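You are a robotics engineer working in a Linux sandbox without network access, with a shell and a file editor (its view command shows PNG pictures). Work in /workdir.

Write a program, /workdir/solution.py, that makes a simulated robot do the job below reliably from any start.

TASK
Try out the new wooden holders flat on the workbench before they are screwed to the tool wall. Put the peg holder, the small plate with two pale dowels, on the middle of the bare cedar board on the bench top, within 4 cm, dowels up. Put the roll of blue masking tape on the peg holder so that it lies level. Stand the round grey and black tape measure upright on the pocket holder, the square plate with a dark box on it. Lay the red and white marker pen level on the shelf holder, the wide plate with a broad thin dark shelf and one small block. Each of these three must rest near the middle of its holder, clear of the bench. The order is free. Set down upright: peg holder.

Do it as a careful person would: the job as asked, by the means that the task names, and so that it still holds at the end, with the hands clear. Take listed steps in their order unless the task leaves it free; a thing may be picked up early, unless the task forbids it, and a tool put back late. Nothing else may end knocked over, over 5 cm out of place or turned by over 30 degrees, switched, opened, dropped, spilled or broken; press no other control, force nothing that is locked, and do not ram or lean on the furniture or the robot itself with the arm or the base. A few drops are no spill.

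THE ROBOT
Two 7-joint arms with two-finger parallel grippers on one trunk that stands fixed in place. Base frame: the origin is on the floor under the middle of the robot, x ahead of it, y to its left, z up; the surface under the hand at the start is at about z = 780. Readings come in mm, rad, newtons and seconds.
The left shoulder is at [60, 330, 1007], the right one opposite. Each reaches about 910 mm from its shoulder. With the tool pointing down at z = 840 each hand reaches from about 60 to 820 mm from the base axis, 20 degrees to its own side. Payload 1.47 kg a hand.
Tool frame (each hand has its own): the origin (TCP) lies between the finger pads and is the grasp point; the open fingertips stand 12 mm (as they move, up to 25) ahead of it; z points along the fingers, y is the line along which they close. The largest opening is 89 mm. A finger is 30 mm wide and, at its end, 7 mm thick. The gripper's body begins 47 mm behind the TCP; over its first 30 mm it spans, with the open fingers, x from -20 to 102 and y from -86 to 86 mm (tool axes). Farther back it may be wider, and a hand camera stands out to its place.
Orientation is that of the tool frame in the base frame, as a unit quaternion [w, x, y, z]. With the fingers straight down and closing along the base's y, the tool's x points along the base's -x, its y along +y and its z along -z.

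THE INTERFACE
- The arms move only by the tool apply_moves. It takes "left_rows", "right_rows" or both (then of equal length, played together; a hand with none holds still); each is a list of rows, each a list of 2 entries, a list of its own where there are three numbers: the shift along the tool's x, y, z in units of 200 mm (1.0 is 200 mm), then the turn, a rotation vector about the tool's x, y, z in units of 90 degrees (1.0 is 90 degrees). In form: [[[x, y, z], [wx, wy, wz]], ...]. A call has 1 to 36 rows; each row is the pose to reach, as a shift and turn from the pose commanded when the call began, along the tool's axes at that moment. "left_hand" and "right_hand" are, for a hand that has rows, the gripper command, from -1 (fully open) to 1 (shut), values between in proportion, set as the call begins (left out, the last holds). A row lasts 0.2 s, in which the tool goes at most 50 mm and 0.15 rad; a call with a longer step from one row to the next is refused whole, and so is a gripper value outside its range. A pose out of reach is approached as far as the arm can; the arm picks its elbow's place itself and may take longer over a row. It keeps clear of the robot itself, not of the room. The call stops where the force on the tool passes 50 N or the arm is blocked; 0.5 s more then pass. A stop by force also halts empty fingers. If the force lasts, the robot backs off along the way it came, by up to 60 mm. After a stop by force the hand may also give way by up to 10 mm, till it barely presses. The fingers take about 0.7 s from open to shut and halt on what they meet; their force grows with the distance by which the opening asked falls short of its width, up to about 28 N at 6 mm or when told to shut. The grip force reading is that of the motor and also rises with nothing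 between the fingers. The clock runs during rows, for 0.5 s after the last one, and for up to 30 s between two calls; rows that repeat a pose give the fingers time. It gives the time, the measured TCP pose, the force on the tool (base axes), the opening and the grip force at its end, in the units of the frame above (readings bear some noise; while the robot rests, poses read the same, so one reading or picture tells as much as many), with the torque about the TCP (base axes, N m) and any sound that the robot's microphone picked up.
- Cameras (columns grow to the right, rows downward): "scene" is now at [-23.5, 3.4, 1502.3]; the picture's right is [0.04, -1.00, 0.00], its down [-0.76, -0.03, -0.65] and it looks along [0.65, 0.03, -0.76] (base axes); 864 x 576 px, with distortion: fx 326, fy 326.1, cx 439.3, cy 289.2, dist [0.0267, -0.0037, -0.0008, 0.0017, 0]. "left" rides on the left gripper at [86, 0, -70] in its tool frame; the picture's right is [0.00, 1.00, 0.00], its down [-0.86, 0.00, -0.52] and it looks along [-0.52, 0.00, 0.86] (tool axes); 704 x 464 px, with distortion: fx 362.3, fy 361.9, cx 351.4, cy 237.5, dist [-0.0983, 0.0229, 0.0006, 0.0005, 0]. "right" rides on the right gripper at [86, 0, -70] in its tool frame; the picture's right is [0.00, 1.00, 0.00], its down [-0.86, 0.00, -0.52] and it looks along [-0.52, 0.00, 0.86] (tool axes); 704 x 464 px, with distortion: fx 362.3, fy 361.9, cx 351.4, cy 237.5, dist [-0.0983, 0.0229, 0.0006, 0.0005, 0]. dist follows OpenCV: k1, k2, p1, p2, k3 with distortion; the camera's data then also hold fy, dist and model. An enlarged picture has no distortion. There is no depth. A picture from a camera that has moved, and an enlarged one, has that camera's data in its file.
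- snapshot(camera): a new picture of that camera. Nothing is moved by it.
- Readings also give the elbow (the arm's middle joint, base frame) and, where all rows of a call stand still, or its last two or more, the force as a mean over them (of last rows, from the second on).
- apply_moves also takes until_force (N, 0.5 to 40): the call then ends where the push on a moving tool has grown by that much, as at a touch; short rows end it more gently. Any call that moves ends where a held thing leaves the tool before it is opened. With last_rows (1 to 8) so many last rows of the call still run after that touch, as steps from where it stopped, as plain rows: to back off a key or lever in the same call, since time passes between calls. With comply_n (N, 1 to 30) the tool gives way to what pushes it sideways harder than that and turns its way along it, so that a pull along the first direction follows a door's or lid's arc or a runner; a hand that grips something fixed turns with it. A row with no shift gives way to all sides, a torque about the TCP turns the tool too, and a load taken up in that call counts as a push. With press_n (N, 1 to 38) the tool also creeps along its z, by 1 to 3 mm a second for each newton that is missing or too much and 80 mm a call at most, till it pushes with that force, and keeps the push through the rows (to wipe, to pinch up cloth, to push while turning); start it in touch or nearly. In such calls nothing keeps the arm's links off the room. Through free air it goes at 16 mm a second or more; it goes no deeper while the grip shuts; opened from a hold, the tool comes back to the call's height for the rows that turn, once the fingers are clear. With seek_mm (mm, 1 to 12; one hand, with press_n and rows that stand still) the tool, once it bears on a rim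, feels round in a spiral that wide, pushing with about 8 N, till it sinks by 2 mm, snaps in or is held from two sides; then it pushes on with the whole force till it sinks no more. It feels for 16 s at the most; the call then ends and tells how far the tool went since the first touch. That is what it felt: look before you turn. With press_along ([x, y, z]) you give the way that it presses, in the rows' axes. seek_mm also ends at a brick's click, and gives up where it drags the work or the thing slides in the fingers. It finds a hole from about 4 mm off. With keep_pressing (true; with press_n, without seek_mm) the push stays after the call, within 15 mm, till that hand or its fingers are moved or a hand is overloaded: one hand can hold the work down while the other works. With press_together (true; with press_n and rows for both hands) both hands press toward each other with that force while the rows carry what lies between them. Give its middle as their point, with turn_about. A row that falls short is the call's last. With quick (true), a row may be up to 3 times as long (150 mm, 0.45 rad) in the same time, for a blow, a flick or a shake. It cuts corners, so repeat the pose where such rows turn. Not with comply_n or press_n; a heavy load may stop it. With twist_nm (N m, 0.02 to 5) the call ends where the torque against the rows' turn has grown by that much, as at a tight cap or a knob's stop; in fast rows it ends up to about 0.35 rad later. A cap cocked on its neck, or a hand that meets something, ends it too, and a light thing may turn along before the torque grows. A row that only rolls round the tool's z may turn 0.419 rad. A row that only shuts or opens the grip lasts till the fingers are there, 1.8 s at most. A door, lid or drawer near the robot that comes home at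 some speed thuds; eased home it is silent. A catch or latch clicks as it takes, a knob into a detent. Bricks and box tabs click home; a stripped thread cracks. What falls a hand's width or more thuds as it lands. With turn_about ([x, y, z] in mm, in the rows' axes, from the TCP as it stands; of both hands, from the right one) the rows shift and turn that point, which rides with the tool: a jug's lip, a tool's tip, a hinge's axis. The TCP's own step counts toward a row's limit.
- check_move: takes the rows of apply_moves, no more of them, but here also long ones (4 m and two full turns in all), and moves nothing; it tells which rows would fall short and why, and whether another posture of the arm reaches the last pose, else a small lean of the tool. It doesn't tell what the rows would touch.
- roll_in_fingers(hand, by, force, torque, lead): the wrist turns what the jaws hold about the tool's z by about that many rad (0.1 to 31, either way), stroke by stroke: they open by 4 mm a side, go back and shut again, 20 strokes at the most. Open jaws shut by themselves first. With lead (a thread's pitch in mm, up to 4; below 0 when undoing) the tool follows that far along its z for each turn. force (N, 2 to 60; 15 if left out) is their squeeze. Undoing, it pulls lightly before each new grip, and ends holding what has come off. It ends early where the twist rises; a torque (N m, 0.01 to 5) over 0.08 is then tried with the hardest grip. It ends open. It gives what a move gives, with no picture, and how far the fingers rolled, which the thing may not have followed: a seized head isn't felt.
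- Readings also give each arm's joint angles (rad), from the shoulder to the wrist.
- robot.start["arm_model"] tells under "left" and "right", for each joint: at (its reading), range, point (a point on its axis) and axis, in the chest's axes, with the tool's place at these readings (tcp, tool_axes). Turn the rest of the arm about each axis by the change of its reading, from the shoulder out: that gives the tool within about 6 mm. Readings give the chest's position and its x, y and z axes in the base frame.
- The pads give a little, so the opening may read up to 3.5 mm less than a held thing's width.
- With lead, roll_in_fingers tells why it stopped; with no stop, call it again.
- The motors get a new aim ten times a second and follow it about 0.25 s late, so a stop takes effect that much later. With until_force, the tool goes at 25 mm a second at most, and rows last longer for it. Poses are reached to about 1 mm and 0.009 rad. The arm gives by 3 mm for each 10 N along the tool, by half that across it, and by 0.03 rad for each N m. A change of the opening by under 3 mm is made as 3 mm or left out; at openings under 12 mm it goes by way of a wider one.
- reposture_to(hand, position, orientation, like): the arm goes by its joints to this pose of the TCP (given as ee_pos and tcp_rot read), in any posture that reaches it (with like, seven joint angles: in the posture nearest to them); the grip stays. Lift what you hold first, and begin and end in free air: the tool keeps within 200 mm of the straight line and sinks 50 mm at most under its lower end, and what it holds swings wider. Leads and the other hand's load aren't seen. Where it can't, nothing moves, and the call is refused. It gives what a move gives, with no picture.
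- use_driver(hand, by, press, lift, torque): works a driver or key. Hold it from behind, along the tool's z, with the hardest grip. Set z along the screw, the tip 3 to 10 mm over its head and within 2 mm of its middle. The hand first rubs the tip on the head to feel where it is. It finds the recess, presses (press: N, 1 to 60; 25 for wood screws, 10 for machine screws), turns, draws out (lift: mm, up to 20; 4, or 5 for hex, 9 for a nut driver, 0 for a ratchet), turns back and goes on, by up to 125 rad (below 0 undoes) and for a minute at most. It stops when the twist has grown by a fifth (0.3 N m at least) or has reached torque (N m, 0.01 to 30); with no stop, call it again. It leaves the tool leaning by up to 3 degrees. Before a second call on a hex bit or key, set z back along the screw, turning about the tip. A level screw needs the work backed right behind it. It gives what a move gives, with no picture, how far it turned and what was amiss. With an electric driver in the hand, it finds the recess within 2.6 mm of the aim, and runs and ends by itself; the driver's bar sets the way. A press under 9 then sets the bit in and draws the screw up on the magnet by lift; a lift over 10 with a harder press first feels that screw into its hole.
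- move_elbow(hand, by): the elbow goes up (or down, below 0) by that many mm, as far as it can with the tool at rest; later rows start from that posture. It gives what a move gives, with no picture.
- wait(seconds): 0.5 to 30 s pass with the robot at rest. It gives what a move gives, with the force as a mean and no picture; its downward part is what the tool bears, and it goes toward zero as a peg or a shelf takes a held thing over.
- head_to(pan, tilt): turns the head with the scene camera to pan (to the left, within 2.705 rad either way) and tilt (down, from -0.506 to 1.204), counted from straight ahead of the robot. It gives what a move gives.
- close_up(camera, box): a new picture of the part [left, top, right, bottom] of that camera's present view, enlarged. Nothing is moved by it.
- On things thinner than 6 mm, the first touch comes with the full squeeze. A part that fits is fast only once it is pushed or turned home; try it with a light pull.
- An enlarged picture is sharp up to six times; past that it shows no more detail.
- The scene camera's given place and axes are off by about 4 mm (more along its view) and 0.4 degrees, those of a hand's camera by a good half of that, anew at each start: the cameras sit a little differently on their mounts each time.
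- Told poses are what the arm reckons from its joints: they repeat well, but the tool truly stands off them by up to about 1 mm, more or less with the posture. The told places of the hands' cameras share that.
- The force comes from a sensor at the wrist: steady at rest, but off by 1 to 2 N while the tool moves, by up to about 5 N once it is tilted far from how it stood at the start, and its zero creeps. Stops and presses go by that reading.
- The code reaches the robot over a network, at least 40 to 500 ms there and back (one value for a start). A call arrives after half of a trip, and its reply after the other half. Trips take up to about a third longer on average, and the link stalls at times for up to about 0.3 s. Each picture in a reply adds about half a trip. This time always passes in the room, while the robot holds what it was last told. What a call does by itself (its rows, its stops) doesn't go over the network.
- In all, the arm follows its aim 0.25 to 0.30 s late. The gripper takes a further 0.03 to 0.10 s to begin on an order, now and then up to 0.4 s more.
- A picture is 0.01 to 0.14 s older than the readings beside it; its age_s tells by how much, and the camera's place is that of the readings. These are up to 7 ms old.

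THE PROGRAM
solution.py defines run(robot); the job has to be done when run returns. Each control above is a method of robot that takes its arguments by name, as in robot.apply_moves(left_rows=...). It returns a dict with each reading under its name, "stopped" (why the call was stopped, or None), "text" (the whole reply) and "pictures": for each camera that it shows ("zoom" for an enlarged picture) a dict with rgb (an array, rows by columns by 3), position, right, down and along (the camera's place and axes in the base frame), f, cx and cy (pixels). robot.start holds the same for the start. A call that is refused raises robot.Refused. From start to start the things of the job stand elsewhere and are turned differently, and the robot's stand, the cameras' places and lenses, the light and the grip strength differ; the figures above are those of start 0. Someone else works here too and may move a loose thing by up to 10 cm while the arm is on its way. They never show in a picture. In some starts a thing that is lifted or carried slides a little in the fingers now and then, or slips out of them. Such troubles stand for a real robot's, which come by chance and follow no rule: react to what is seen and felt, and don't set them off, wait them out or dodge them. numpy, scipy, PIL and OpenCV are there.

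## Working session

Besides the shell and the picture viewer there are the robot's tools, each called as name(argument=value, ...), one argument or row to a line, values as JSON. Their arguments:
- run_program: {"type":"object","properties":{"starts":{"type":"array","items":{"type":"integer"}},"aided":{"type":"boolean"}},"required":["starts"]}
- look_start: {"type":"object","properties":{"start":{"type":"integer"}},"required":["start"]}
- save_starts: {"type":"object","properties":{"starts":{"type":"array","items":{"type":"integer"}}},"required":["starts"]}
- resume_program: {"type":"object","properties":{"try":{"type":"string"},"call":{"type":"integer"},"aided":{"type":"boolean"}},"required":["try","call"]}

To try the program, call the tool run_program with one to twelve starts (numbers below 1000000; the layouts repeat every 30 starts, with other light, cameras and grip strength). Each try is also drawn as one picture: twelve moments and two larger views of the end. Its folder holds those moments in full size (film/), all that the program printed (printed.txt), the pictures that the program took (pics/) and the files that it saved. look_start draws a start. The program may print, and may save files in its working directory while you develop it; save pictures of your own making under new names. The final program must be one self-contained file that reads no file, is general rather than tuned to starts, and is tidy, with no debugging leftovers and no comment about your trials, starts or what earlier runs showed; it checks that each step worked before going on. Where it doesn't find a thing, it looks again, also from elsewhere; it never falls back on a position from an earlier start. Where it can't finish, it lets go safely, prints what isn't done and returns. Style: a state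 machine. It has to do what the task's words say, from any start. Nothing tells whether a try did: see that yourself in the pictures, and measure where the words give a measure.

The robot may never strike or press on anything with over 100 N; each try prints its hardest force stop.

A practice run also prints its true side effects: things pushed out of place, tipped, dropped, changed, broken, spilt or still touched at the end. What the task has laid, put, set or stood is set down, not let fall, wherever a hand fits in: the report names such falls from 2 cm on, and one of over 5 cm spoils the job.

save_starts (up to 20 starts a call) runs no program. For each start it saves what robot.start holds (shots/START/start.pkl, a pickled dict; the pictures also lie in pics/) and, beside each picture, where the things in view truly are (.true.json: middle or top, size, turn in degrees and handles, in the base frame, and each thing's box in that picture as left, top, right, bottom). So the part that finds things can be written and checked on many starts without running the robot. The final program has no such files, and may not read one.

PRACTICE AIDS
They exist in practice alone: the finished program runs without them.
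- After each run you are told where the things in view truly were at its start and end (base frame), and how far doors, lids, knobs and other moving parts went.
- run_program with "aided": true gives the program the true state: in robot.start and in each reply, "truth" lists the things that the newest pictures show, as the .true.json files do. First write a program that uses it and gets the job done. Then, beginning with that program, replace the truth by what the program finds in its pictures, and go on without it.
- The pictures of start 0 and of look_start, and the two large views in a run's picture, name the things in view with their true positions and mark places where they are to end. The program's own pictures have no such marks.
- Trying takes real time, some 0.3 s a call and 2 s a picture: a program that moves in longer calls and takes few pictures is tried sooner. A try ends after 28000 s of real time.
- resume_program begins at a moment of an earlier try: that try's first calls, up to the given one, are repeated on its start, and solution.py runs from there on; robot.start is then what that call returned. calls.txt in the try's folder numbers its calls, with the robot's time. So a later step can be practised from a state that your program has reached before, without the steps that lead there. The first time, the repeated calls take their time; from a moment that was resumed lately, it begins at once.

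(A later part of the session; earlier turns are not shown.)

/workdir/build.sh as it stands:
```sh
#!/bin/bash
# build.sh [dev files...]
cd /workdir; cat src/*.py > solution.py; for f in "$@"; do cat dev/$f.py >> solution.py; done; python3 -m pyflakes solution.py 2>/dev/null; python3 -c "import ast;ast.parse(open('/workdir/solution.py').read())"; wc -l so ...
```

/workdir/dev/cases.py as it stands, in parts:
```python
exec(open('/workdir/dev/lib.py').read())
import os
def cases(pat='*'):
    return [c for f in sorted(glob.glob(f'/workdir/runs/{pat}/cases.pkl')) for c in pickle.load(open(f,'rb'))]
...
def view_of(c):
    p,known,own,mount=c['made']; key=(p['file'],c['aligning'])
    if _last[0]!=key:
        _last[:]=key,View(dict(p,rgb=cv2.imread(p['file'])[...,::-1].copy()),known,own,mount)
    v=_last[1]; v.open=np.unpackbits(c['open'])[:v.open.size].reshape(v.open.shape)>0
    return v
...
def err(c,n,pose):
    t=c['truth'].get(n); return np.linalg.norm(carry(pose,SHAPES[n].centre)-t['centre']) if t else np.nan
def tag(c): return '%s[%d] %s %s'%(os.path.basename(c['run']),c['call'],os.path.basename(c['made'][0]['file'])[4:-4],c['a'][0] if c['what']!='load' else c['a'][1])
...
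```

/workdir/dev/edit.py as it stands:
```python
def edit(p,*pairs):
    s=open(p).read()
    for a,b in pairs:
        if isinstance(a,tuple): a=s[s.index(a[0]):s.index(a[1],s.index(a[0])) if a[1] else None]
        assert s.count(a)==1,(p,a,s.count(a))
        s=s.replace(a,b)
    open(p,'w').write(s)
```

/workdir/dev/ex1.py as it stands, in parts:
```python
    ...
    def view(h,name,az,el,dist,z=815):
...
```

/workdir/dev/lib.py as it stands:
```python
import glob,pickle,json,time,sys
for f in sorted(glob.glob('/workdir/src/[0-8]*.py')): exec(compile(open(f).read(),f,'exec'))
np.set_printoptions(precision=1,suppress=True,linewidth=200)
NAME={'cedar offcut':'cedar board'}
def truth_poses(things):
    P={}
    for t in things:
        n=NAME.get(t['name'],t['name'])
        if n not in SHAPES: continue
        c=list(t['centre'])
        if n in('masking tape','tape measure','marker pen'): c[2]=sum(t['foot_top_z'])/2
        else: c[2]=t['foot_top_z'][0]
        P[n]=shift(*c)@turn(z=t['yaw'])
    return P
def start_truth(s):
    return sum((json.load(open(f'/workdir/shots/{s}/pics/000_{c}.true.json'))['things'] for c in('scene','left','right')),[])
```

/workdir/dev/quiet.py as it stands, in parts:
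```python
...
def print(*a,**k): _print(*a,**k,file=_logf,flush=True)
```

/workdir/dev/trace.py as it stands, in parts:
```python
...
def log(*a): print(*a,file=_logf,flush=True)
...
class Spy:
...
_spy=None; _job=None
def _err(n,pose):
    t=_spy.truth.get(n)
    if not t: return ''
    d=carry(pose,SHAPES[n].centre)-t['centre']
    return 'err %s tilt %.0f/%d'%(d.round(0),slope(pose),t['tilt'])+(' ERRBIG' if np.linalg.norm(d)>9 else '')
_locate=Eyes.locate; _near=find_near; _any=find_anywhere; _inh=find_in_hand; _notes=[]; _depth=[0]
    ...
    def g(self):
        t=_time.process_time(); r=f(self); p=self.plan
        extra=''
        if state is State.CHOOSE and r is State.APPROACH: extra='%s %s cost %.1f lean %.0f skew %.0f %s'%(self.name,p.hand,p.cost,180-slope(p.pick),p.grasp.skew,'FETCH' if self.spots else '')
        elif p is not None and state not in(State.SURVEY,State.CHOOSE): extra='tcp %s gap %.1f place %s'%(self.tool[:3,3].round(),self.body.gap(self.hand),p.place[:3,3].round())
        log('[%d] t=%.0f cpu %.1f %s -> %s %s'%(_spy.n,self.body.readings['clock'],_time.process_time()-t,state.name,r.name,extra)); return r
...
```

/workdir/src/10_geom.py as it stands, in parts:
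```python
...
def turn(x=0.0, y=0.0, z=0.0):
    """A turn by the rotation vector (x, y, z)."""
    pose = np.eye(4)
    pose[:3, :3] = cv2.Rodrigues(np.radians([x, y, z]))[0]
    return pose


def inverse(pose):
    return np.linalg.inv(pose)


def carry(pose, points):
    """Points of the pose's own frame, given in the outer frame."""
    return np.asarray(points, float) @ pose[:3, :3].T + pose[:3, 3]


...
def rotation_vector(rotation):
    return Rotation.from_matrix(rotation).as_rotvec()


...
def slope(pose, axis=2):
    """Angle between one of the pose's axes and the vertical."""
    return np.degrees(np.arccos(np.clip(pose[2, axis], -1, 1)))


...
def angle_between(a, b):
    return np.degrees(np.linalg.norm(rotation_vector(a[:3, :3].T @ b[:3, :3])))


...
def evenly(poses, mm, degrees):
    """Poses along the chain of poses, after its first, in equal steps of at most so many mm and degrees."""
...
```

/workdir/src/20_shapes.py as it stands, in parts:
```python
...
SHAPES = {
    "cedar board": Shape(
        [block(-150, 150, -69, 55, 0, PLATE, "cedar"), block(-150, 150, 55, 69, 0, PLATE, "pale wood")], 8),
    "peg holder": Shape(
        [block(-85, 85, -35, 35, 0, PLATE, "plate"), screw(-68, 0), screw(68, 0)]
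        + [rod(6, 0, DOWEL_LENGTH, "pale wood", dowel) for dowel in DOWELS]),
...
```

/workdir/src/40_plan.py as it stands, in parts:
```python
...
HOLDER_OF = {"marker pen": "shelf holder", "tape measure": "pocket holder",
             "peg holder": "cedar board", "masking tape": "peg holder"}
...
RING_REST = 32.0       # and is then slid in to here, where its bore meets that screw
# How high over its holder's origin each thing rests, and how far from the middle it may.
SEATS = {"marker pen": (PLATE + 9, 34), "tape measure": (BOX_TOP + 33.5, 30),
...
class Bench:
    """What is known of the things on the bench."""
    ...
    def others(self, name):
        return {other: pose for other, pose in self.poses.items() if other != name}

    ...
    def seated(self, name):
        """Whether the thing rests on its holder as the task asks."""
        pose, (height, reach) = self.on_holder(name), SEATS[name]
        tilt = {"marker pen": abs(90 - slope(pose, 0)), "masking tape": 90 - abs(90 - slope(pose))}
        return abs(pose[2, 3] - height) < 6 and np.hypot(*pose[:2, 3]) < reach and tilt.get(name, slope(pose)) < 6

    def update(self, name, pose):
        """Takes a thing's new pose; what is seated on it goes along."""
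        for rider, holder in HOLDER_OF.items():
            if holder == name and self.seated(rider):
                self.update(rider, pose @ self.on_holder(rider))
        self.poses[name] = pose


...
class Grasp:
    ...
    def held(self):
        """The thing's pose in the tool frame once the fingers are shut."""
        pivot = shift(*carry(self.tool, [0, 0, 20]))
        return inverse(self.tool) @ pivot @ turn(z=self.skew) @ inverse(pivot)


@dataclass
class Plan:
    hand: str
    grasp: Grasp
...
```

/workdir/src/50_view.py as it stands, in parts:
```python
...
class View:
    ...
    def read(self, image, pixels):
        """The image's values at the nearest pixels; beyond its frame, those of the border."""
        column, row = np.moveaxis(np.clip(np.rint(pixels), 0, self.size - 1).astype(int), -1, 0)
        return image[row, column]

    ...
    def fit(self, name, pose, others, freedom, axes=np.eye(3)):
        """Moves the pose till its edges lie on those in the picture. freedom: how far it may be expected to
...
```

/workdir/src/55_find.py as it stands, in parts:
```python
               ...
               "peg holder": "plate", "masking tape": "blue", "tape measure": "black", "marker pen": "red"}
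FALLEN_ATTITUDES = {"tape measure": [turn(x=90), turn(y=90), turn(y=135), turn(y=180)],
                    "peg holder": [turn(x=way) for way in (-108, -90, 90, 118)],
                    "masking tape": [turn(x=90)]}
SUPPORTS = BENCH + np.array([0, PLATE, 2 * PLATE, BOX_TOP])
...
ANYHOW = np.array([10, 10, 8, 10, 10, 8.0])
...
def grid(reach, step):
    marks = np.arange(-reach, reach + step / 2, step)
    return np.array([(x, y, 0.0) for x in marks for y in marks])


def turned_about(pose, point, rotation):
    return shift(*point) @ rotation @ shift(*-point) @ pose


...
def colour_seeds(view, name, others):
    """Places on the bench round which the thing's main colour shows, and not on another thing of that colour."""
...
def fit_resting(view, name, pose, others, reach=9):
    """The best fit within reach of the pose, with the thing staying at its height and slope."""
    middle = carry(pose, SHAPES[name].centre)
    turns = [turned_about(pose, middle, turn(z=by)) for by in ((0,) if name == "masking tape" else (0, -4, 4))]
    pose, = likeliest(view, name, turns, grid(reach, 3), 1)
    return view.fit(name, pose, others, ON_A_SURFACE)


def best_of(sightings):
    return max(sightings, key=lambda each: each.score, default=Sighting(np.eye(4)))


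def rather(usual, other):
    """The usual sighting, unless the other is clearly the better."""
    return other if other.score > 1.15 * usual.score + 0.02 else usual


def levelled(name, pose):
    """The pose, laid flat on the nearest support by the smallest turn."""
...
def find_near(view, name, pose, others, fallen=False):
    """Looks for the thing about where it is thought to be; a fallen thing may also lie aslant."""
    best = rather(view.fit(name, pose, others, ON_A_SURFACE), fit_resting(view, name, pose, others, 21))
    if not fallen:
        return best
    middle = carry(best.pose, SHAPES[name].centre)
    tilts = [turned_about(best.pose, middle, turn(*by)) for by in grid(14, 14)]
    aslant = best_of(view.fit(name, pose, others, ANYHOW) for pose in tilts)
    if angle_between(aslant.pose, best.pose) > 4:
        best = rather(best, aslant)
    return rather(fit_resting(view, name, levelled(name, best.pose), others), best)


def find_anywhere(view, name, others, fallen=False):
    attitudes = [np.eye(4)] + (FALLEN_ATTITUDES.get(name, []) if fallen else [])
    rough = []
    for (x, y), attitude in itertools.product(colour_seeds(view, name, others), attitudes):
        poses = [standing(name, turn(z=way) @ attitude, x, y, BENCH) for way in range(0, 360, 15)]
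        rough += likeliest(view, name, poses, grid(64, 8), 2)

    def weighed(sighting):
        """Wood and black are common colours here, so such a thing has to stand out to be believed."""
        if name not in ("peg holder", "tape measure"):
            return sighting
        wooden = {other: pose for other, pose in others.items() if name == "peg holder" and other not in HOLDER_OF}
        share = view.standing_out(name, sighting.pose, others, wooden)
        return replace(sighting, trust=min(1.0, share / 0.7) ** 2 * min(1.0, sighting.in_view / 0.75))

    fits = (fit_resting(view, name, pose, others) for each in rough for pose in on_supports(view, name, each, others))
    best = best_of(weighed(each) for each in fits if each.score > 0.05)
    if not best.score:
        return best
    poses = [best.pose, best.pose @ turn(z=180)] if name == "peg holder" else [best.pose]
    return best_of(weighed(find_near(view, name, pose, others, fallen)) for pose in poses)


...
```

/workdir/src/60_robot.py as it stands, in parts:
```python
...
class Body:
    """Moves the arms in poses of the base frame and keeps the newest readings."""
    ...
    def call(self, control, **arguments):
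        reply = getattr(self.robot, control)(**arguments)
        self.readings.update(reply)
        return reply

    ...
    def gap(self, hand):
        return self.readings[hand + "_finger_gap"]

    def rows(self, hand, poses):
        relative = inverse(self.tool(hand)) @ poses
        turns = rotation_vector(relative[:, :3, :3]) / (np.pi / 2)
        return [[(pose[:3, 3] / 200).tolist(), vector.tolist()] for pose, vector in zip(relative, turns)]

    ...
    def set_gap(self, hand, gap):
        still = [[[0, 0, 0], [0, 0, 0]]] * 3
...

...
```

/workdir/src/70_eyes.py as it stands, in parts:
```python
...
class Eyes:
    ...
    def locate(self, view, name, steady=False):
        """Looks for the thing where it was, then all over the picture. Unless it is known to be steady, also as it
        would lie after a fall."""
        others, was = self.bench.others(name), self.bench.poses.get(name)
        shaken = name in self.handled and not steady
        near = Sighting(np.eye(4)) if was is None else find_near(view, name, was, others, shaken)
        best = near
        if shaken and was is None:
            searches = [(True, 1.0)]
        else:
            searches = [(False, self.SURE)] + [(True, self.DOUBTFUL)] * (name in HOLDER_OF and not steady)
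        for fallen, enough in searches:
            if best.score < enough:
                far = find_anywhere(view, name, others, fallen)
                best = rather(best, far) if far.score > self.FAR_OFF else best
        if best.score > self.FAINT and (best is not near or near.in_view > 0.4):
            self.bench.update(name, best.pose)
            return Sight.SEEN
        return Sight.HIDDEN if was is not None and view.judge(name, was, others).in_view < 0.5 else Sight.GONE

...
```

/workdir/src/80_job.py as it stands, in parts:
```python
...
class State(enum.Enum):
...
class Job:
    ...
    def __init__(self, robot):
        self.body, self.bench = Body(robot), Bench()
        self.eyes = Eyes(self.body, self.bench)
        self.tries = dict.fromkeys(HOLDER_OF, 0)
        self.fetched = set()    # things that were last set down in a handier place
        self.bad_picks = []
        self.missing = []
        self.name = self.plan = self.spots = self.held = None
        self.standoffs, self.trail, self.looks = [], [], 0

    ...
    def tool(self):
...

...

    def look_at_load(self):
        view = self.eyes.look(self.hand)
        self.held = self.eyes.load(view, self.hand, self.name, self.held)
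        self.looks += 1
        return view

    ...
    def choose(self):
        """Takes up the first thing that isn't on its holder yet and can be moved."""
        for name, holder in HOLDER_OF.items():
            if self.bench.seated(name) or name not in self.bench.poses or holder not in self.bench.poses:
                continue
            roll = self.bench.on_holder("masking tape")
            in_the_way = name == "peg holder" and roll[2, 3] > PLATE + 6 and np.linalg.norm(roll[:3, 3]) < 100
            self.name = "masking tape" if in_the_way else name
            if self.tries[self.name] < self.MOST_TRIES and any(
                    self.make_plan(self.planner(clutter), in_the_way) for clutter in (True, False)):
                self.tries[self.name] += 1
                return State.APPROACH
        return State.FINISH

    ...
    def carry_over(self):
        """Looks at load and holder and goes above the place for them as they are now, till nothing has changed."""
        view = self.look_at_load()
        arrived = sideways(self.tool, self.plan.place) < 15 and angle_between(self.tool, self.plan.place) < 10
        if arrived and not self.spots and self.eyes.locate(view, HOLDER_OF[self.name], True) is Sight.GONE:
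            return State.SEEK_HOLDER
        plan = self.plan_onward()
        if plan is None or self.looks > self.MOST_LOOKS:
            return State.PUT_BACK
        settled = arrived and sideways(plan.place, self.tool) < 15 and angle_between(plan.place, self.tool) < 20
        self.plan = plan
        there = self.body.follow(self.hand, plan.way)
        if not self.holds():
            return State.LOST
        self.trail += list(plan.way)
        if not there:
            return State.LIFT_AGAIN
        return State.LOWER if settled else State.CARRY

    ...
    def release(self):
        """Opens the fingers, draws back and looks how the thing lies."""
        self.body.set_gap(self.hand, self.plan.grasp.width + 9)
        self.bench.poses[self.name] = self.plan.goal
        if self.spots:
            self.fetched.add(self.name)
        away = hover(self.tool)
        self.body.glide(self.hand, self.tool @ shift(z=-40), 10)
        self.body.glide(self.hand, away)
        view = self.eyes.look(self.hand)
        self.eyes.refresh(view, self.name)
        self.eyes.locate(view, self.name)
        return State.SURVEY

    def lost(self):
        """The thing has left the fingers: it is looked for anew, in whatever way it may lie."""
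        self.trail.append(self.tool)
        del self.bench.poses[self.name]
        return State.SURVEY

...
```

```bash
cd /workdir && cat > /tmp/e.py <<'EOF'
import sys; sys.path.insert(0,'/workdir/dev')
from edit import edit
edit('src/55_find.py',
(('    middle = carry(best.pose, SHAPES[name].centre)\n    tilts','def find_anywhere'),'''    level = levelled(name, best.pose)
    if angle_between(level, best.pose) > 1:
        best = rather(fit_resting(view, name, level, others), best)
    middle = carry(best.pose, SHAPES[name].centre)
    tilts = [turned_about(best.pose, middle, turn(*by)) for by in grid(14, 14)]
    aslant = best_of(view.fit(name, pose, others, ANYHOW) for pose in tilts)
    return rather(best, aslant) if angle_between(aslant.pose, best.pose) > 4 else best


'''),
('[turn(x=90), turn(y=90), turn(y=135), turn(y=180)]','[turn(x=90), turn(y=90)]'))
edit('src/70_eyes.py',
(("        if shaken and was is None:","            if best.score < enough"),'''        searches = [(False, self.SURE)] + [(True, self.DOUBTFUL)] * (name in HOLDER_OF and not steady)
        for fallen, enough in [(False, 1), (True, 1)] if shaken and was is None else searches:
'''))
edit('src/55_find.py',
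('attitudes = [np.eye(4)] + (FALLEN_ATTITUDES.get(name, []) if fallen else [])','attitudes = FALLEN_ATTITUDES[name] if fallen else [np.eye(4)]'),
('"masking tape": [turn(x=90)]}','"masking tape": [turn(x=90)], "marker pen": []}'))
EOF
cat > /tmp/t.py <<'EOF'
exec(open('/workdir/dev/cases.py').read())
for c in cases():
    if c['what']!='locate' or c['aligning']: continue
    n=c['a'][0]; was=c['poses'].get(n)
    if was is not None: continue
    v=view_of(c); o=Bench(c['poses']).others(n)
    print(tag(c),c['truth'][n])
    keep=dict(FALLEN_ATTITUDES)
    for att in [None]+keep.get(n,[]):
        FALLEN_ATTITUDES[n]=[] if att is None else [att]
        t=time.time(); g=find_anywhere(v,n,o,att is not None); print('   ',att is not None and rotation_vector(att[:3,:3])*57.3,'%.2f err %.0f slope %.0f  %.1fs'%(g.score,err(c,n,g.pose),slope(g.pose),time.time()-t))
    FALLEN_ATTITUDES.update(keep)
EOF
sed -i 's/attitudes = \[np.eye(4)\] + (FALLEN_ATTITUDES.get(name, \[\]) if fallen else \[\])/attitudes = FALLEN_ATTITUDES[name] if fallen else [np.eye(4)]/' src/55_find.py; OMP_NUM_THREADS=1 python3 /tmp/t.py;  sed -i 's/attitudes = FALLEN_ATTITUDES\[name\] if fallen else \[np.eye(4)\]/attitudes = [np.eye(4)] + (FALLEN_ATTITUDES.get(name, []) if fallen else [])/' src/55_find.py
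```

```text
008_start13[71] zoom tape measure {'name': 'tape measure', 'centre': [467.0, -160.0, 813.0], 'size': [72.0, 32.0, 67.0], 'yaw': -118.0, 'tilt': 1, 'foot_top_z': [780.0, 847.0]}
    False 0.64 err 1 slope 0  3.2s
    [90.  0.  0.] 0.57 err 20 slope 108  3.2s
    [ 0. 90.  0.] 0.55 err 3 slope 90  3.0s
    [  0. 135.   0.] 0.57 err 2 slope 90  3.2s
    [  0. 180.   0.] 0.52 err 2 slope 143  3.2s
009_start11[43] zoom tape measure {'name': 'tape measure', 'centre': [440.0, -333.0, 889.0], 'size': [72.0, 32.0, 67.0], 'yaw': -97.0, 'tilt': 1, 'foot_top_z': [856.0, 923.0]}
    False 0.64 err 1 slope 0  2.6s
    [90.  0.  0.] 0.43 err 23 slope 90  2.9s
    [ 0. 90.  0.] 0.56 err 3 slope 90  2.7s
    [  0. 135.   0.] 0.50 err 3 slope 135  2.6s
    [  0. 180.   0.] 0.49 err 4 slope 167  2.3s
009_start4[17] zoom marker pen {'name': 'marker pen', 'centre': [866.0, -35.0, 788.0], 'size': [135.0, 20.0, 18.0], 'yaw': -119.0, 'tilt': 54, 'foot_top_z': [774.0, 802.0]}
    False 0.72 err 1 slope 0  0.5s
009_start4[138] zoom masking tape {'name': 'masking tape', 'centre': [496.0, 89.0, 792.0], 'size': [112.0, 112.0, 25.0], 'yaw': 1.0, 'tilt': 0, 'foot_top_z': [780.0, 805.0]}
    False 0.86 err 0 slope 0  0.5s
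    [90.  0.  0.] 0.38 err 31 slope 105  0.7s
009_start8[44] zoom tape measure {'name': 'tape measure', 'centre': [385.0, -175.0, 813.0], 'size': [72.0, 32.0, 67.0], 'yaw': 155.0, 'tilt': 1, 'foot_top_z': [780.0, 847.0]}
    False 0.71 err 1 slope 0  2.1s
    [90.  0.  0.] 0.23 err 23 slope 90  2.3s
    [ 0. 90.  0.] 0.71 err 2 slope 90  2.1s
    [  0. 135.   0.] 0.65 err 14 slope 180  2.2s
    [  0. 180.   0.] 0.65 err 14 slope 180  2.4s
```

```bash
cd /workdir && cat > /tmp/e.py <<'EOF'
import sys; sys.path.insert(0,'/workdir/dev')
from edit import edit
edit('src/55_find.py',
(('    middle = carry(best.pose, SHAPES[name].centre)\n    tilts','def find_anywhere'),'''    level = levelled(name, best.pose)
    if angle_between(level, best.pose) > 1:
        best = rather(fit_resting(view, name, level, others), best)
    middle = carry(best.pose, SHAPES[name].centre)
    tilts = [turned_about(best.pose, middle, turn(*by)) for by in grid(14, 14)]
    aslant = best_of(view.fit(name, pose, others, ANYHOW) for pose in tilts)
    return rather(best, aslant) if angle_between(aslant.pose, best.pose) > 4 else best


'''),
('[turn(x=90), turn(y=90), turn(y=135), turn(y=180)]','[turn(x=90), turn(y=90)]'),
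(('def find_anywhere','        poses = [standing'),'''def find_anywhere(view, name, others, fallen=False):
    """Looks for the thing all over the picture: upright or, if it may have fallen, also lying in other ways."""
    upright, *lying = (find_turned(view, name, others, attitude, fallen)
                       for attitude in [np.eye(4)] + (FALLEN_ATTITUDES.get(name, []) if fallen else []))
    return rather(upright, best_of(lying))


def find_turned(view, name, others, attitude, fallen):
    rough = []
    for x, y in colour_seeds(view, name, others):
'''))
edit('src/80_job.py',
("        self.bad_picks = []\n","        self.dropped = set()    # things that slipped out, and have to be set down again wherever they landed\n        self.bad_picks = []\n"),
("            if self.bench.seated(name) or name not in self.bench.poses or holder not in self.bench.poses:","            if self.done(name) or name not in self.bench.poses or holder not in self.bench.poses:"),
("    def look_at_load(self):","""    def done(self, name):
        return self.bench.seated(name) and name not in self.dropped

    def look_at_load(self):"""),
("        self.bench.poses[self.name] = self.plan.goal\n","        self.bench.poses[self.name] = self.plan.goal\n        self.dropped.discard(self.name)\n"),
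("        del self.bench.poses[self.name]\n","        self.dropped.add(self.name)\n        del self.bench.poses[self.name]\n"),
("        view = self.look_at_load()\n        arrived","        view = self.look_at_load()\n        if self.looks == 1 and self.plan.grasp.slide(self.held) > MOST_SLIDE[self.name]:\n            return State.PUT_BACK\n        arrived"))
edit('src/40_plan.py',
("        return inverse(self.tool) @ pivot @ turn(z=self.skew) @ inverse(pivot)\n",'''        return inverse(self.tool) @ pivot @ turn(z=self.skew) @ inverse(pivot)

    def slide(self, held):
        """How far the thing, now at this pose in the tool frame, has slid toward the fingertips."""
        return carry(held @ inverse(self.held()), [0, 0, 18])[2] - 18
'''),
("# How high over its holder's",'''# A load that has slid this far in the fingers is set down and taken anew.
MOST_SLIDE = {"marker pen": 7, "tape measure": 22, "peg holder": 20, "masking tape": 8}
# How high over its holder's'''))
EOF
python3 /tmp/e.py; cat > dev/drops.py <<'EOF'


# ---- dev only: lets go in mid-carry, to try the recovery
_follow=Body.follow; _drop={}
def _follow2(self,hand,poses,mm=25.0,force=None):
    import sys as _s
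    if not _drop:
        rng=np.random.default_rng(int(abs(_spy.start['pictures']['scene']['position'][0]*1000+_spy.start['pictures']['scene']['f']*100)))
        _drop.update(rng=rng,todo={n:rng.uniform(.15,1) for n in HOLDER_OF if rng.random()<.75})
        log('DROPS',_drop['todo'])
    if _s._getframe(1).f_code.co_name=='carry_over' and _job.name in _drop['todo']:
        steps=evenly([self.tool(hand),*poses],mm,6.0)
        if len(steps)>3:
            k=max(1,min(len(steps)-2,int(_drop['todo'].pop(_job.name)*len(steps))))
            _follow(self,hand,list(steps[:k]),mm)
            if self.gap(hand)>5:
                self.call('apply_moves',**{hand+'_rows':self.rows(hand,steps[k:k+2]),hand+'_hand':1-2*(self.gap(hand)+14)/89})
                self.call('wait',seconds=1.0); self.set_gap(hand,0); log('FORCED DROP',_job.name,self.tool(hand)[:3,3])
            return False
    return _follow(self,hand,poses,mm,force)
Body.follow=_follow2
EOF
sed -i "s/^    return 'err %s tilt %.0f\/%d'%(d.round(0),slope(pose),t\['tilt'\])/    return 'err %s tilt %.0f\/%d top %s'%(d.round(0),slope(pose),t['tilt'],t['foot_top_z'])/" dev/trace.py; ./build.sh trace drops
```

```text
1783 solution.py
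```

run_program(
  starts=[14,15,16,17,18,19,30,32],
  aided=true,
)

```text
start 14: the program ran to its end; ended at 349 s after 181 calls; force stops 0; side effects: none; picture: runs/010_start14/film.png
truly, at the start (base frame, mm): peg holder middle [373.0, 261.0, 826.0], turned 5.0 degrees; cedar offcut middle [635.0, 48.0, 788.0], turned 106.0 degrees; masking tape middle [363.0, 63.0, 792.0], turned -22.0 degrees; tape measure middle [386.0, -67.0, 813.0], turned -64.0 degrees; pocket holder middle [415.0, -250.0, 818.0], turned 39.0 degrees; marker pen middle [822.0, 145.0, 789.0], turned -138.0 degrees; shelf holder middle [481.0, 384.0, 823.0], turned -89.0 degrees; wood screw middle [463.0, 383.0, 809.0], turned -52.0 degrees
truly, at the end (base frame, mm): peg holder middle [634.0, 47.0, 842.0], turned -73.0 degrees; cedar offcut middle [635.0, 48.0, 788.0], turned 106.0 degrees; masking tape middle [626.0, 78.0, 824.0], turned -3.0 degrees; tape measure middle [423.0, -263.0, 889.0], turned -141.0 degrees; pocket holder middle [415.0, -251.0, 818.0], turned 39.0 degrees; marker pen middle [483.0, 362.0, 804.0], turned -88.0 degrees; shelf holder middle [481.0, 384.0, 823.0], turned -89.0 degrees; pencil middle [450.0, -530.0, 784.0], turned -90.0 degrees; wood screw middle [463.0, 383.0, 809.0], turned -52.0 degrees
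truly, parts that move: left bench drawer slides from 0 (shut) to 360 (open) mm: 0 at the start, 0 to 0 on the way, 0 at the end; clamp screw turns from 0 (shut) to 360 (open) degrees: -0 at the start, -0 to -0 on the way, -0 at the end; right bench drawer slides from 0 (shut) to 360 (open) mm: 0 at the start, 0 to 0 on the way, 0 at the end; clamp pad slides from -18 (shut) to 120 (open) mm: -0 at the start, -0 to -0 on the way, -0 at the end

start 15: the program ran to its end; ended at 325 s after 159 calls; force stops 0; side effects: masking tape tipped; picture: runs/010_start15/film.png
truly, at the start (base frame, mm): peg holder middle [379.0, 106.0, 826.0], turned 156.0 degrees; cedar offcut middle [617.0, -70.0, 788.0], turned -90.0 degrees; masking tape middle [399.0, -54.0, 792.0], turned 158.0 degrees; tape measure middle [338.0, -187.0, 813.0], turned -96.0 degrees; pocket holder middle [415.0, -437.0, 818.0], turned -153.0 degrees; marker pen middle [766.0, -168.0, 789.0], turned -43.0 degrees; shelf holder middle [527.0, 381.0, 823.0], turned 23.0 degrees; wood screw middle [441.0, 78.0, 809.0], turned 156.0 degrees; wood screw middle [317.0, 134.0, 809.0], turned -167.0 degrees; wood screw middle [534.0, 364.0, 809.0], turned 60.0 degrees; wood screw middle [501.0, 442.0, 809.0], turned 23.0 degrees; left bench drawer middle [525.0, 172.0, 645.0], slid to 0.0 (shut 0.0, open 360.0)
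truly, at the end (base frame, mm): peg holder middle [618.0, -71.0, 842.0], turned 90.0 degrees; cedar offcut middle [617.0, -70.0, 788.0], turned -90.0 degrees; masking tape middle [618.0, -102.0, 824.0], turned 68.0 degrees; tape measure middle [410.0, -424.0, 889.0], turned -152.0 degrees; pocket holder middle [415.0, -437.0, 818.0], turned -153.0 degrees; marker pen middle [506.0, 376.0, 804.0], turned 23.0 degrees; shelf holder middle [527.0, 381.0, 823.0], turned 23.0 degrees; wood screw middle [501.0, 442.0, 809.0], turned 23.0 degrees; pencil middle [450.0, -630.0, 784.0], turned -90.0 degrees; wood screw middle [534.0, 364.0, 809.0], turned 60.0 degrees
truly, parts that move: left bench drawer slides from 0 (shut) to 360 (open) mm: 0 at the start, 0 to 0 on the way, 0 at the end; clamp screw turns from 0 (shut) to 360 (open) degrees: -0 at the start, -0 to -0 on the way, -0 at the end; clamp pad slides from -18 (shut) to 120 (open) mm: -0 at the start, -0 to -0 on the way, -0 at the end; right bench drawer slides from 0 (shut) to 360 (open) mm: 0 at the start, 0 to 0 on the way, 0 at the end; driver bit turns from 0 (shut) to 360 (open) degrees: 0 at the start, 0 to 0 on the way, 0 at the end; direction switch slides from 5 (shut) to -5 (open) mm: 5 at the start, 5 to 5 on the way, 5 at the end

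start 16: the program ran to its end; ended at 425 s after 211 calls; force stops 0; side effects: none; picture: runs/010_start16/film.png
truly, at the start (base frame, mm): peg holder middle [366.0, 250.0, 826.0], turned -90.0 degrees; cedar offcut middle [556.0, 30.0, 788.0], turned -90.0 degrees; masking tape middle [401.0, 76.0, 792.0], turned -69.0 degrees; tape measure middle [389.0, -88.0, 813.0], turned -176.0 degrees; pocket holder middle [409.0, -318.0, 818.0], turned -99.0 degrees; marker pen middle [750.0, 171.0, 789.0], turned -78.0 degrees; shelf holder middle [414.0, 475.0, 823.0], turned -174.0 degrees; wood screw middle [421.0, 409.0, 809.0], turned -174.0 degrees; wood screw middle [366.0, 318.0, 809.0], turned -90.0 degrees; wood screw middle [412.0, 493.0, 809.0], turned -137.0 degrees; wood screw middle [366.0, 182.0, 809.0], turned -53.0 degrees; clamp screw middle [619.0, -247.0, 793.0], turned to -0.0 degrees (shut 0.0, open 360.0); wood screw middle [645.0, 535.0, 809.0], turned -47.0 degrees
truly, at the end (base frame, mm): peg holder middle [555.0, 28.0, 842.0], turned -90.0 degrees; cedar offcut middle [556.0, 30.0, 788.0], turned -90.0 degrees; masking tape middle [555.0, 60.0, 824.0], turned -1.0 degrees; tape measure middle [398.0, -313.0, 889.0], turned -99.0 degrees; pocket holder middle [409.0, -318.0, 818.0], turned -99.0 degrees; marker pen middle [433.0, 475.0, 806.0], turned 5.0 degrees; shelf holder middle [414.0, 475.0, 823.0], turned -174.0 degrees; wood screw middle [412.0, 493.0, 809.0], turned -137.0 degrees; wood screw middle [421.0, 409.0, 809.0], turned -174.0 degrees; pencil middle [450.0, -530.0, 784.0], turned -90.0 degrees
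truly, parts that move: clamp screw turns from 0 (shut) to 360 (open) degrees: -0 at the start, -0 to -0 on the way, -0 at the end; left bench drawer slides from 0 (shut) to 360 (open) mm: 0 at the start, 0 to 0 on the way, 0 at the end; right bench drawer slides from 0 (shut) to 360 (open) mm: 0 at the start, 0 to 0 on the way, 0 at the end; clamp pad slides from -18 (shut) to 120 (open) mm: -0 at the start, -0 to -0 on the way, -0 at the end

start 17: the program ran to its end; ended at 395 s after 194 calls; force stops 0; side effects: none; picture: runs/010_start17/film.png
truly, at the start (base frame, mm): peg holder middle [310.0, 200.0, 826.0], turned -90.0 degrees; cedar offcut middle [497.0, -60.0, 788.0], turned -88.0 degrees; masking tape middle [322.0, 6.0, 792.0], turned 123.0 degrees; tape measure middle [353.0, -145.0, 813.0], turned -121.0 degrees; pocket holder middle [417.0, -344.0, 818.0], turned 21.0 degrees; marker pen middle [681.0, 227.0, 789.0], turned -88.0 degrees; shelf holder middle [325.0, 401.0, 823.0], turned -87.0 degrees; wood screw middle [310.0, 132.0, 809.0], turned -53.0 degrees; wood screw middle [310.0, 268.0, 809.0], turned -90.0 degrees; wood screw middle [307.0, 400.0, 809.0], turned -50.0 degrees; wood screw middle [391.0, 404.0, 809.0], turned -87.0 degrees; clamp screw middle [563.0, -296.0, 793.0], turned to 0.3 degrees (shut 0.0, open 360.0)
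truly, at the end (base frame, mm): peg holder middle [497.0, -62.0, 842.0], turned -88.0 degrees; cedar offcut middle [497.0, -60.0, 788.0], turned -88.0 degrees; masking tape middle [497.0, -31.0, 824.0], turned 122.0 degrees; tape measure middle [422.0, -357.0, 889.0], turned -160.0 degrees; pocket holder middle [417.0, -344.0, 818.0], turned 21.0 degrees; marker pen middle [326.0, 380.0, 805.0], turned -86.0 degrees; shelf holder middle [325.0, 401.0, 823.0], turned -87.0 degrees; wood screw middle [307.0, 400.0, 809.0], turned -50.0 degrees; pencil middle [401.0, -580.0, 784.0], turned -90.0 degrees; wood screw middle [589.0, 486.0, 809.0], turned -47.0 degrees
truly, parts that move: clamp screw turns from 0 (shut) to 360 (open) degrees: 0.3 at the start, 0.3 to 0.3 on the way, 0.3 at the end; left bench drawer slides from 0 (shut) to 360 (open) mm: 0 at the start, 0 to 0 on the way, 0 at the end; right bench drawer slides from 0 (shut) to 360 (open) mm: 0 at the start, 0 to 0 on the way, 0 at the end; clamp pad slides from -18 (shut) to 120 (open) mm: 0 at the start, 0 to 0 on the way, 0 at the end; direction switch slides from 5 (shut) to -5 (open) mm: 5 at the start, 5 to 5 on the way, 5 at the end

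start 18: the program ran to its end; ended at 566 s after 270 calls; force stops 0; side effects: masking tape tipped; marker pen was let fall 5 cm into its place; picture: runs/010_start18/film.png
truly, at the start (base frame, mm): peg holder middle [339.0, 282.0, 826.0], turned 127.0 degrees; cedar offcut middle [540.0, 28.0, 788.0], turned -90.0 degrees; masking tape middle [377.0, 68.0, 792.0], turned 153.0 degrees; tape measure middle [290.0, -108.0, 813.0], turned -141.0 degrees; pocket holder middle [441.0, -279.0, 818.0], turned -155.0 degrees; marker pen middle [730.0, 218.0, 789.0], turned -69.0 degrees; shelf holder middle [591.0, 344.0, 823.0], turned -98.0 degrees; wood screw middle [380.0, 228.0, 809.0], turned 127.0 degrees; wood screw middle [298.0, 336.0, 809.0], turned 164.0 degrees; wood screw middle [573.0, 347.0, 809.0], turned -61.0 degrees; clamp screw middle [603.0, -249.0, 793.0], turned to -0.0 degrees (shut 0.0, open 360.0)
truly, at the end (base frame, mm): peg holder middle [539.0, 26.0, 842.0], turned 90.0 degrees; cedar offcut middle [540.0, 28.0, 788.0], turned -90.0 degrees; masking tape middle [538.0, -6.0, 824.0], turned 86.0 degrees; tape measure middle [436.0, -269.0, 889.0], turned -155.0 degrees; pocket holder middle [441.0, -279.0, 818.0], turned -155.0 degrees; marker pen middle [619.0, 321.0, 876.0], turned -97.0 degrees; shelf holder middle [591.0, 344.0, 823.0], turned -98.0 degrees; pencil middle [400.0, -480.0, 784.0], turned -90.0 degrees
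truly, parts that move: clamp screw turns from 0 (shut) to 360 (open) degrees: -0 at the start, -0 to -0 on the way, -0 at the end; left bench drawer slides from 0 (shut) to 360 (open) mm: 0 at the start, 0 to 0 on the way, 0 at the end; right bench drawer slides from 0 (shut) to 360 (open) mm: 0 at the start, 0 to 0 on the way, 0 at the end; clamp pad slides from -18 (shut) to 120 (open) mm: -0 at the start, -0 to -0 on the way, -0 at the end; direction switch slides from 5 (shut) to -5 (open) mm: 5 at the start, 5 to 5 on the way, 5 at the end; driver bit turns from 0 (shut) to 360 (open) degrees: 0 at the start, 0 to 0 on the way, 0 at the end
Not done: the marker pen is not on the shelf holder; no way was found to put it there.

start 19: the program ran to its end; ended at 263 s after 121 calls; force stops 0; side effects: none; picture: runs/010_start19/film.png
truly, at the start (base frame, mm): peg holder middle [355.0, 184.0, 826.0], turned 114.0 degrees; cedar offcut middle [590.0, -15.0, 788.0], turned -90.0 degrees; masking tape middle [433.0, 8.0, 792.0], turned 93.0 degrees; tape measure middle [350.0, -156.0, 813.0], turned 165.0 degrees; pocket holder middle [402.0, -294.0, 818.0], turned -14.0 degrees; marker pen middle [762.0, -70.0, 789.0], turned -46.0 degrees; shelf holder middle [525.0, 423.0, 823.0], turned 7.0 degrees; wood screw middle [327.0, 246.0, 809.0], turned 151.0 degrees; wood screw middle [383.0, 122.0, 809.0], turned 114.0 degrees; wood screw middle [527.0, 405.0, 809.0], turned 44.0 degrees; left bench drawer middle [525.0, 272.0, 645.0], slid to 0.0 (shut 0.0, open 360.0); clamp screw middle [653.0, -292.0, 793.0], turned to -0.0 degrees (shut 0.0, open 360.0)
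truly, at the end (base frame, mm): peg holder middle [590.0, -16.0, 842.0], turned 90.0 degrees; cedar offcut middle [590.0, -15.0, 788.0], turned -90.0 degrees; masking tape middle [588.0, 15.0, 824.0], turned 120.0 degrees; tape measure middle [398.0, -308.0, 889.0], turned 166.0 degrees; pocket holder middle [402.0, -294.0, 818.0], turned -14.0 degrees; marker pen middle [503.0, 422.0, 805.0], turned 7.0 degrees; shelf holder middle [525.0, 423.0, 823.0], turned 7.0 degrees; pencil middle [450.0, -530.0, 784.0], turned -90.0 degrees; wood screw middle [527.0, 405.0, 809.0], turned 44.0 degrees
truly, parts that move: left bench drawer slides from 0 (shut) to 360 (open) mm: 0 at the start, 0 to 0 on the way, 0 at the end; clamp screw turns from 0 (shut) to 360 (open) degrees: -0 at the start, -0 to -0 on the way, -0 at the end; right bench drawer slides from 0 (shut) to 360 (open) mm: 0 at the start, 0 to 0 on the way, 0 at the end; clamp pad slides from -18 (shut) to 120 (open) mm: -0 at the start, -0 to -0 on the way, -0 at the end

start 30: the program ran to its end; ended at 342 s after 185 calls; force stops 0; side effects: none; picture: runs/010_start30/film.png
truly, at the start (base frame, mm): peg holder middle [405.0, 325.0, 826.0], turned -44.0 degrees; cedar offcut middle [590.0, 76.0, 788.0], turned -90.0 degrees; masking tape middle [368.0, 114.0, 792.0], turned -21.0 degrees; tape measure middle [375.0, -55.0, 813.0], turned -126.0 degrees; pocket holder middle [372.0, -225.0, 818.0], turned -96.0 degrees; marker pen middle [757.0, -29.0, 789.0], turned -24.0 degrees; shelf holder middle [698.0, 368.0, 823.0], turned 83.0 degrees; wood screw middle [454.0, 278.0, 809.0], turned -7.0 degrees; wood screw middle [356.0, 372.0, 809.0], turned -44.0 degrees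; wood screw middle [632.0, 376.0, 809.0], turned 83.0 degrees; wood screw middle [716.0, 366.0, 809.0], turned 120.0 degrees; clamp screw middle [653.0, -201.0, 793.0], turned to -0.0 degrees (shut 0.0, open 360.0)
truly, at the end (base frame, mm): peg holder middle [594.0, 77.0, 842.0], turned -91.0 degrees; cedar offcut middle [590.0, 76.0, 788.0], turned -90.0 degrees; masking tape middle [595.0, 43.0, 824.0], turned -51.0 degrees; tape measure middle [358.0, -224.0, 889.0], turned -96.0 degrees; pocket holder middle [372.0, -225.0, 818.0], turned -96.0 degrees; marker pen middle [693.0, 352.0, 804.0], turned -96.0 degrees; shelf holder middle [698.0, 368.0, 823.0], turned 83.0 degrees; pencil middle [451.0, -530.0, 784.0], turned -90.0 degrees
truly, parts that move: clamp screw turns from 0 (shut) to 360 (open) degrees: -0 at the start, -0 to -0 on the way, -0 at the end; clamp pad slides from -18 (shut) to 120 (open) mm: -0 at the start, -0 to -0 on the way, -0 at the end; left bench drawer slides from 0 (shut) to 360 (open) mm: 0 at the start, 0 to 0 on the way, 0 at the end; right bench drawer slides from 0 (shut) to 360 (open) mm: 0 at the start, 0 to 0 on the way, 0 at the end

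start 32: the program ran to its end; ended at 281 s after 148 calls; force stops 0; side effects: none; picture: runs/010_start32/film.png
truly, at the start (base frame, mm): peg holder middle [353.0, 206.0, 826.0], turned -86.0 degrees; cedar offcut middle [570.0, 46.0, 788.0], turned -91.0 degrees; masking tape middle [355.0, 50.0, 792.0], turned -90.0 degrees; tape measure middle [383.0, -130.0, 813.0], turned -58.0 degrees; pocket holder middle [490.0, -348.0, 818.0], turned 73.0 degrees; marker pen middle [699.0, 242.0, 789.0], turned 160.0 degrees; shelf holder middle [464.0, 440.0, 823.0], turned -64.0 degrees; wood screw middle [358.0, 138.0, 809.0], turned -49.0 degrees; wood screw middle [348.0, 274.0, 809.0], turned -86.0 degrees; wood screw middle [448.0, 432.0, 809.0], turned -27.0 degrees; clamp screw middle [608.0, -247.0, 793.0], turned to -0.0 degrees (shut 0.0, open 360.0)
truly, at the end (base frame, mm): peg holder middle [569.0, 46.0, 842.0], turned -91.0 degrees; cedar offcut middle [570.0, 46.0, 788.0], turned -91.0 degrees; masking tape middle [569.0, 13.0, 824.0], turned -102.0 degrees; tape measure middle [504.0, -351.0, 889.0], turned -107.0 degrees; pocket holder middle [490.0, -348.0, 818.0], turned 73.0 degrees; marker pen middle [458.0, 461.0, 805.0], turned 116.0 degrees; shelf holder middle [464.0, 440.0, 823.0], turned -64.0 degrees; wood screw middle [448.0, 432.0, 809.0], turned -27.0 degrees; pencil middle [450.0, -530.0, 784.0], turned -90.0 degrees
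truly, parts that move: clamp screw turns from 0 (shut) to 360 (open) degrees: -0 at the start, -0 to -0 on the way, -0 at the end; left bench drawer slides from 0 (shut) to 360 (open) mm: 0 at the start, 0 to 0 on the way, 0 at the end; right bench drawer slides from 0 (shut) to 360 (open) mm: 0 at the start, 0 to 0 on the way, 0 at the end; clamp pad slides from -18 (shut) to 120 (open) mm: -0 at the start, -0 to -0 on the way, -0 at the end; direction switch slides from 5 (shut) to -5 (open) mm: 5 at the start, 5 to 5 on the way, 5 at the end; driver bit turns from 0 (shut) to 360 (open) degrees: 0 at the start, 0 to 0 on the way, 0 at the end
```

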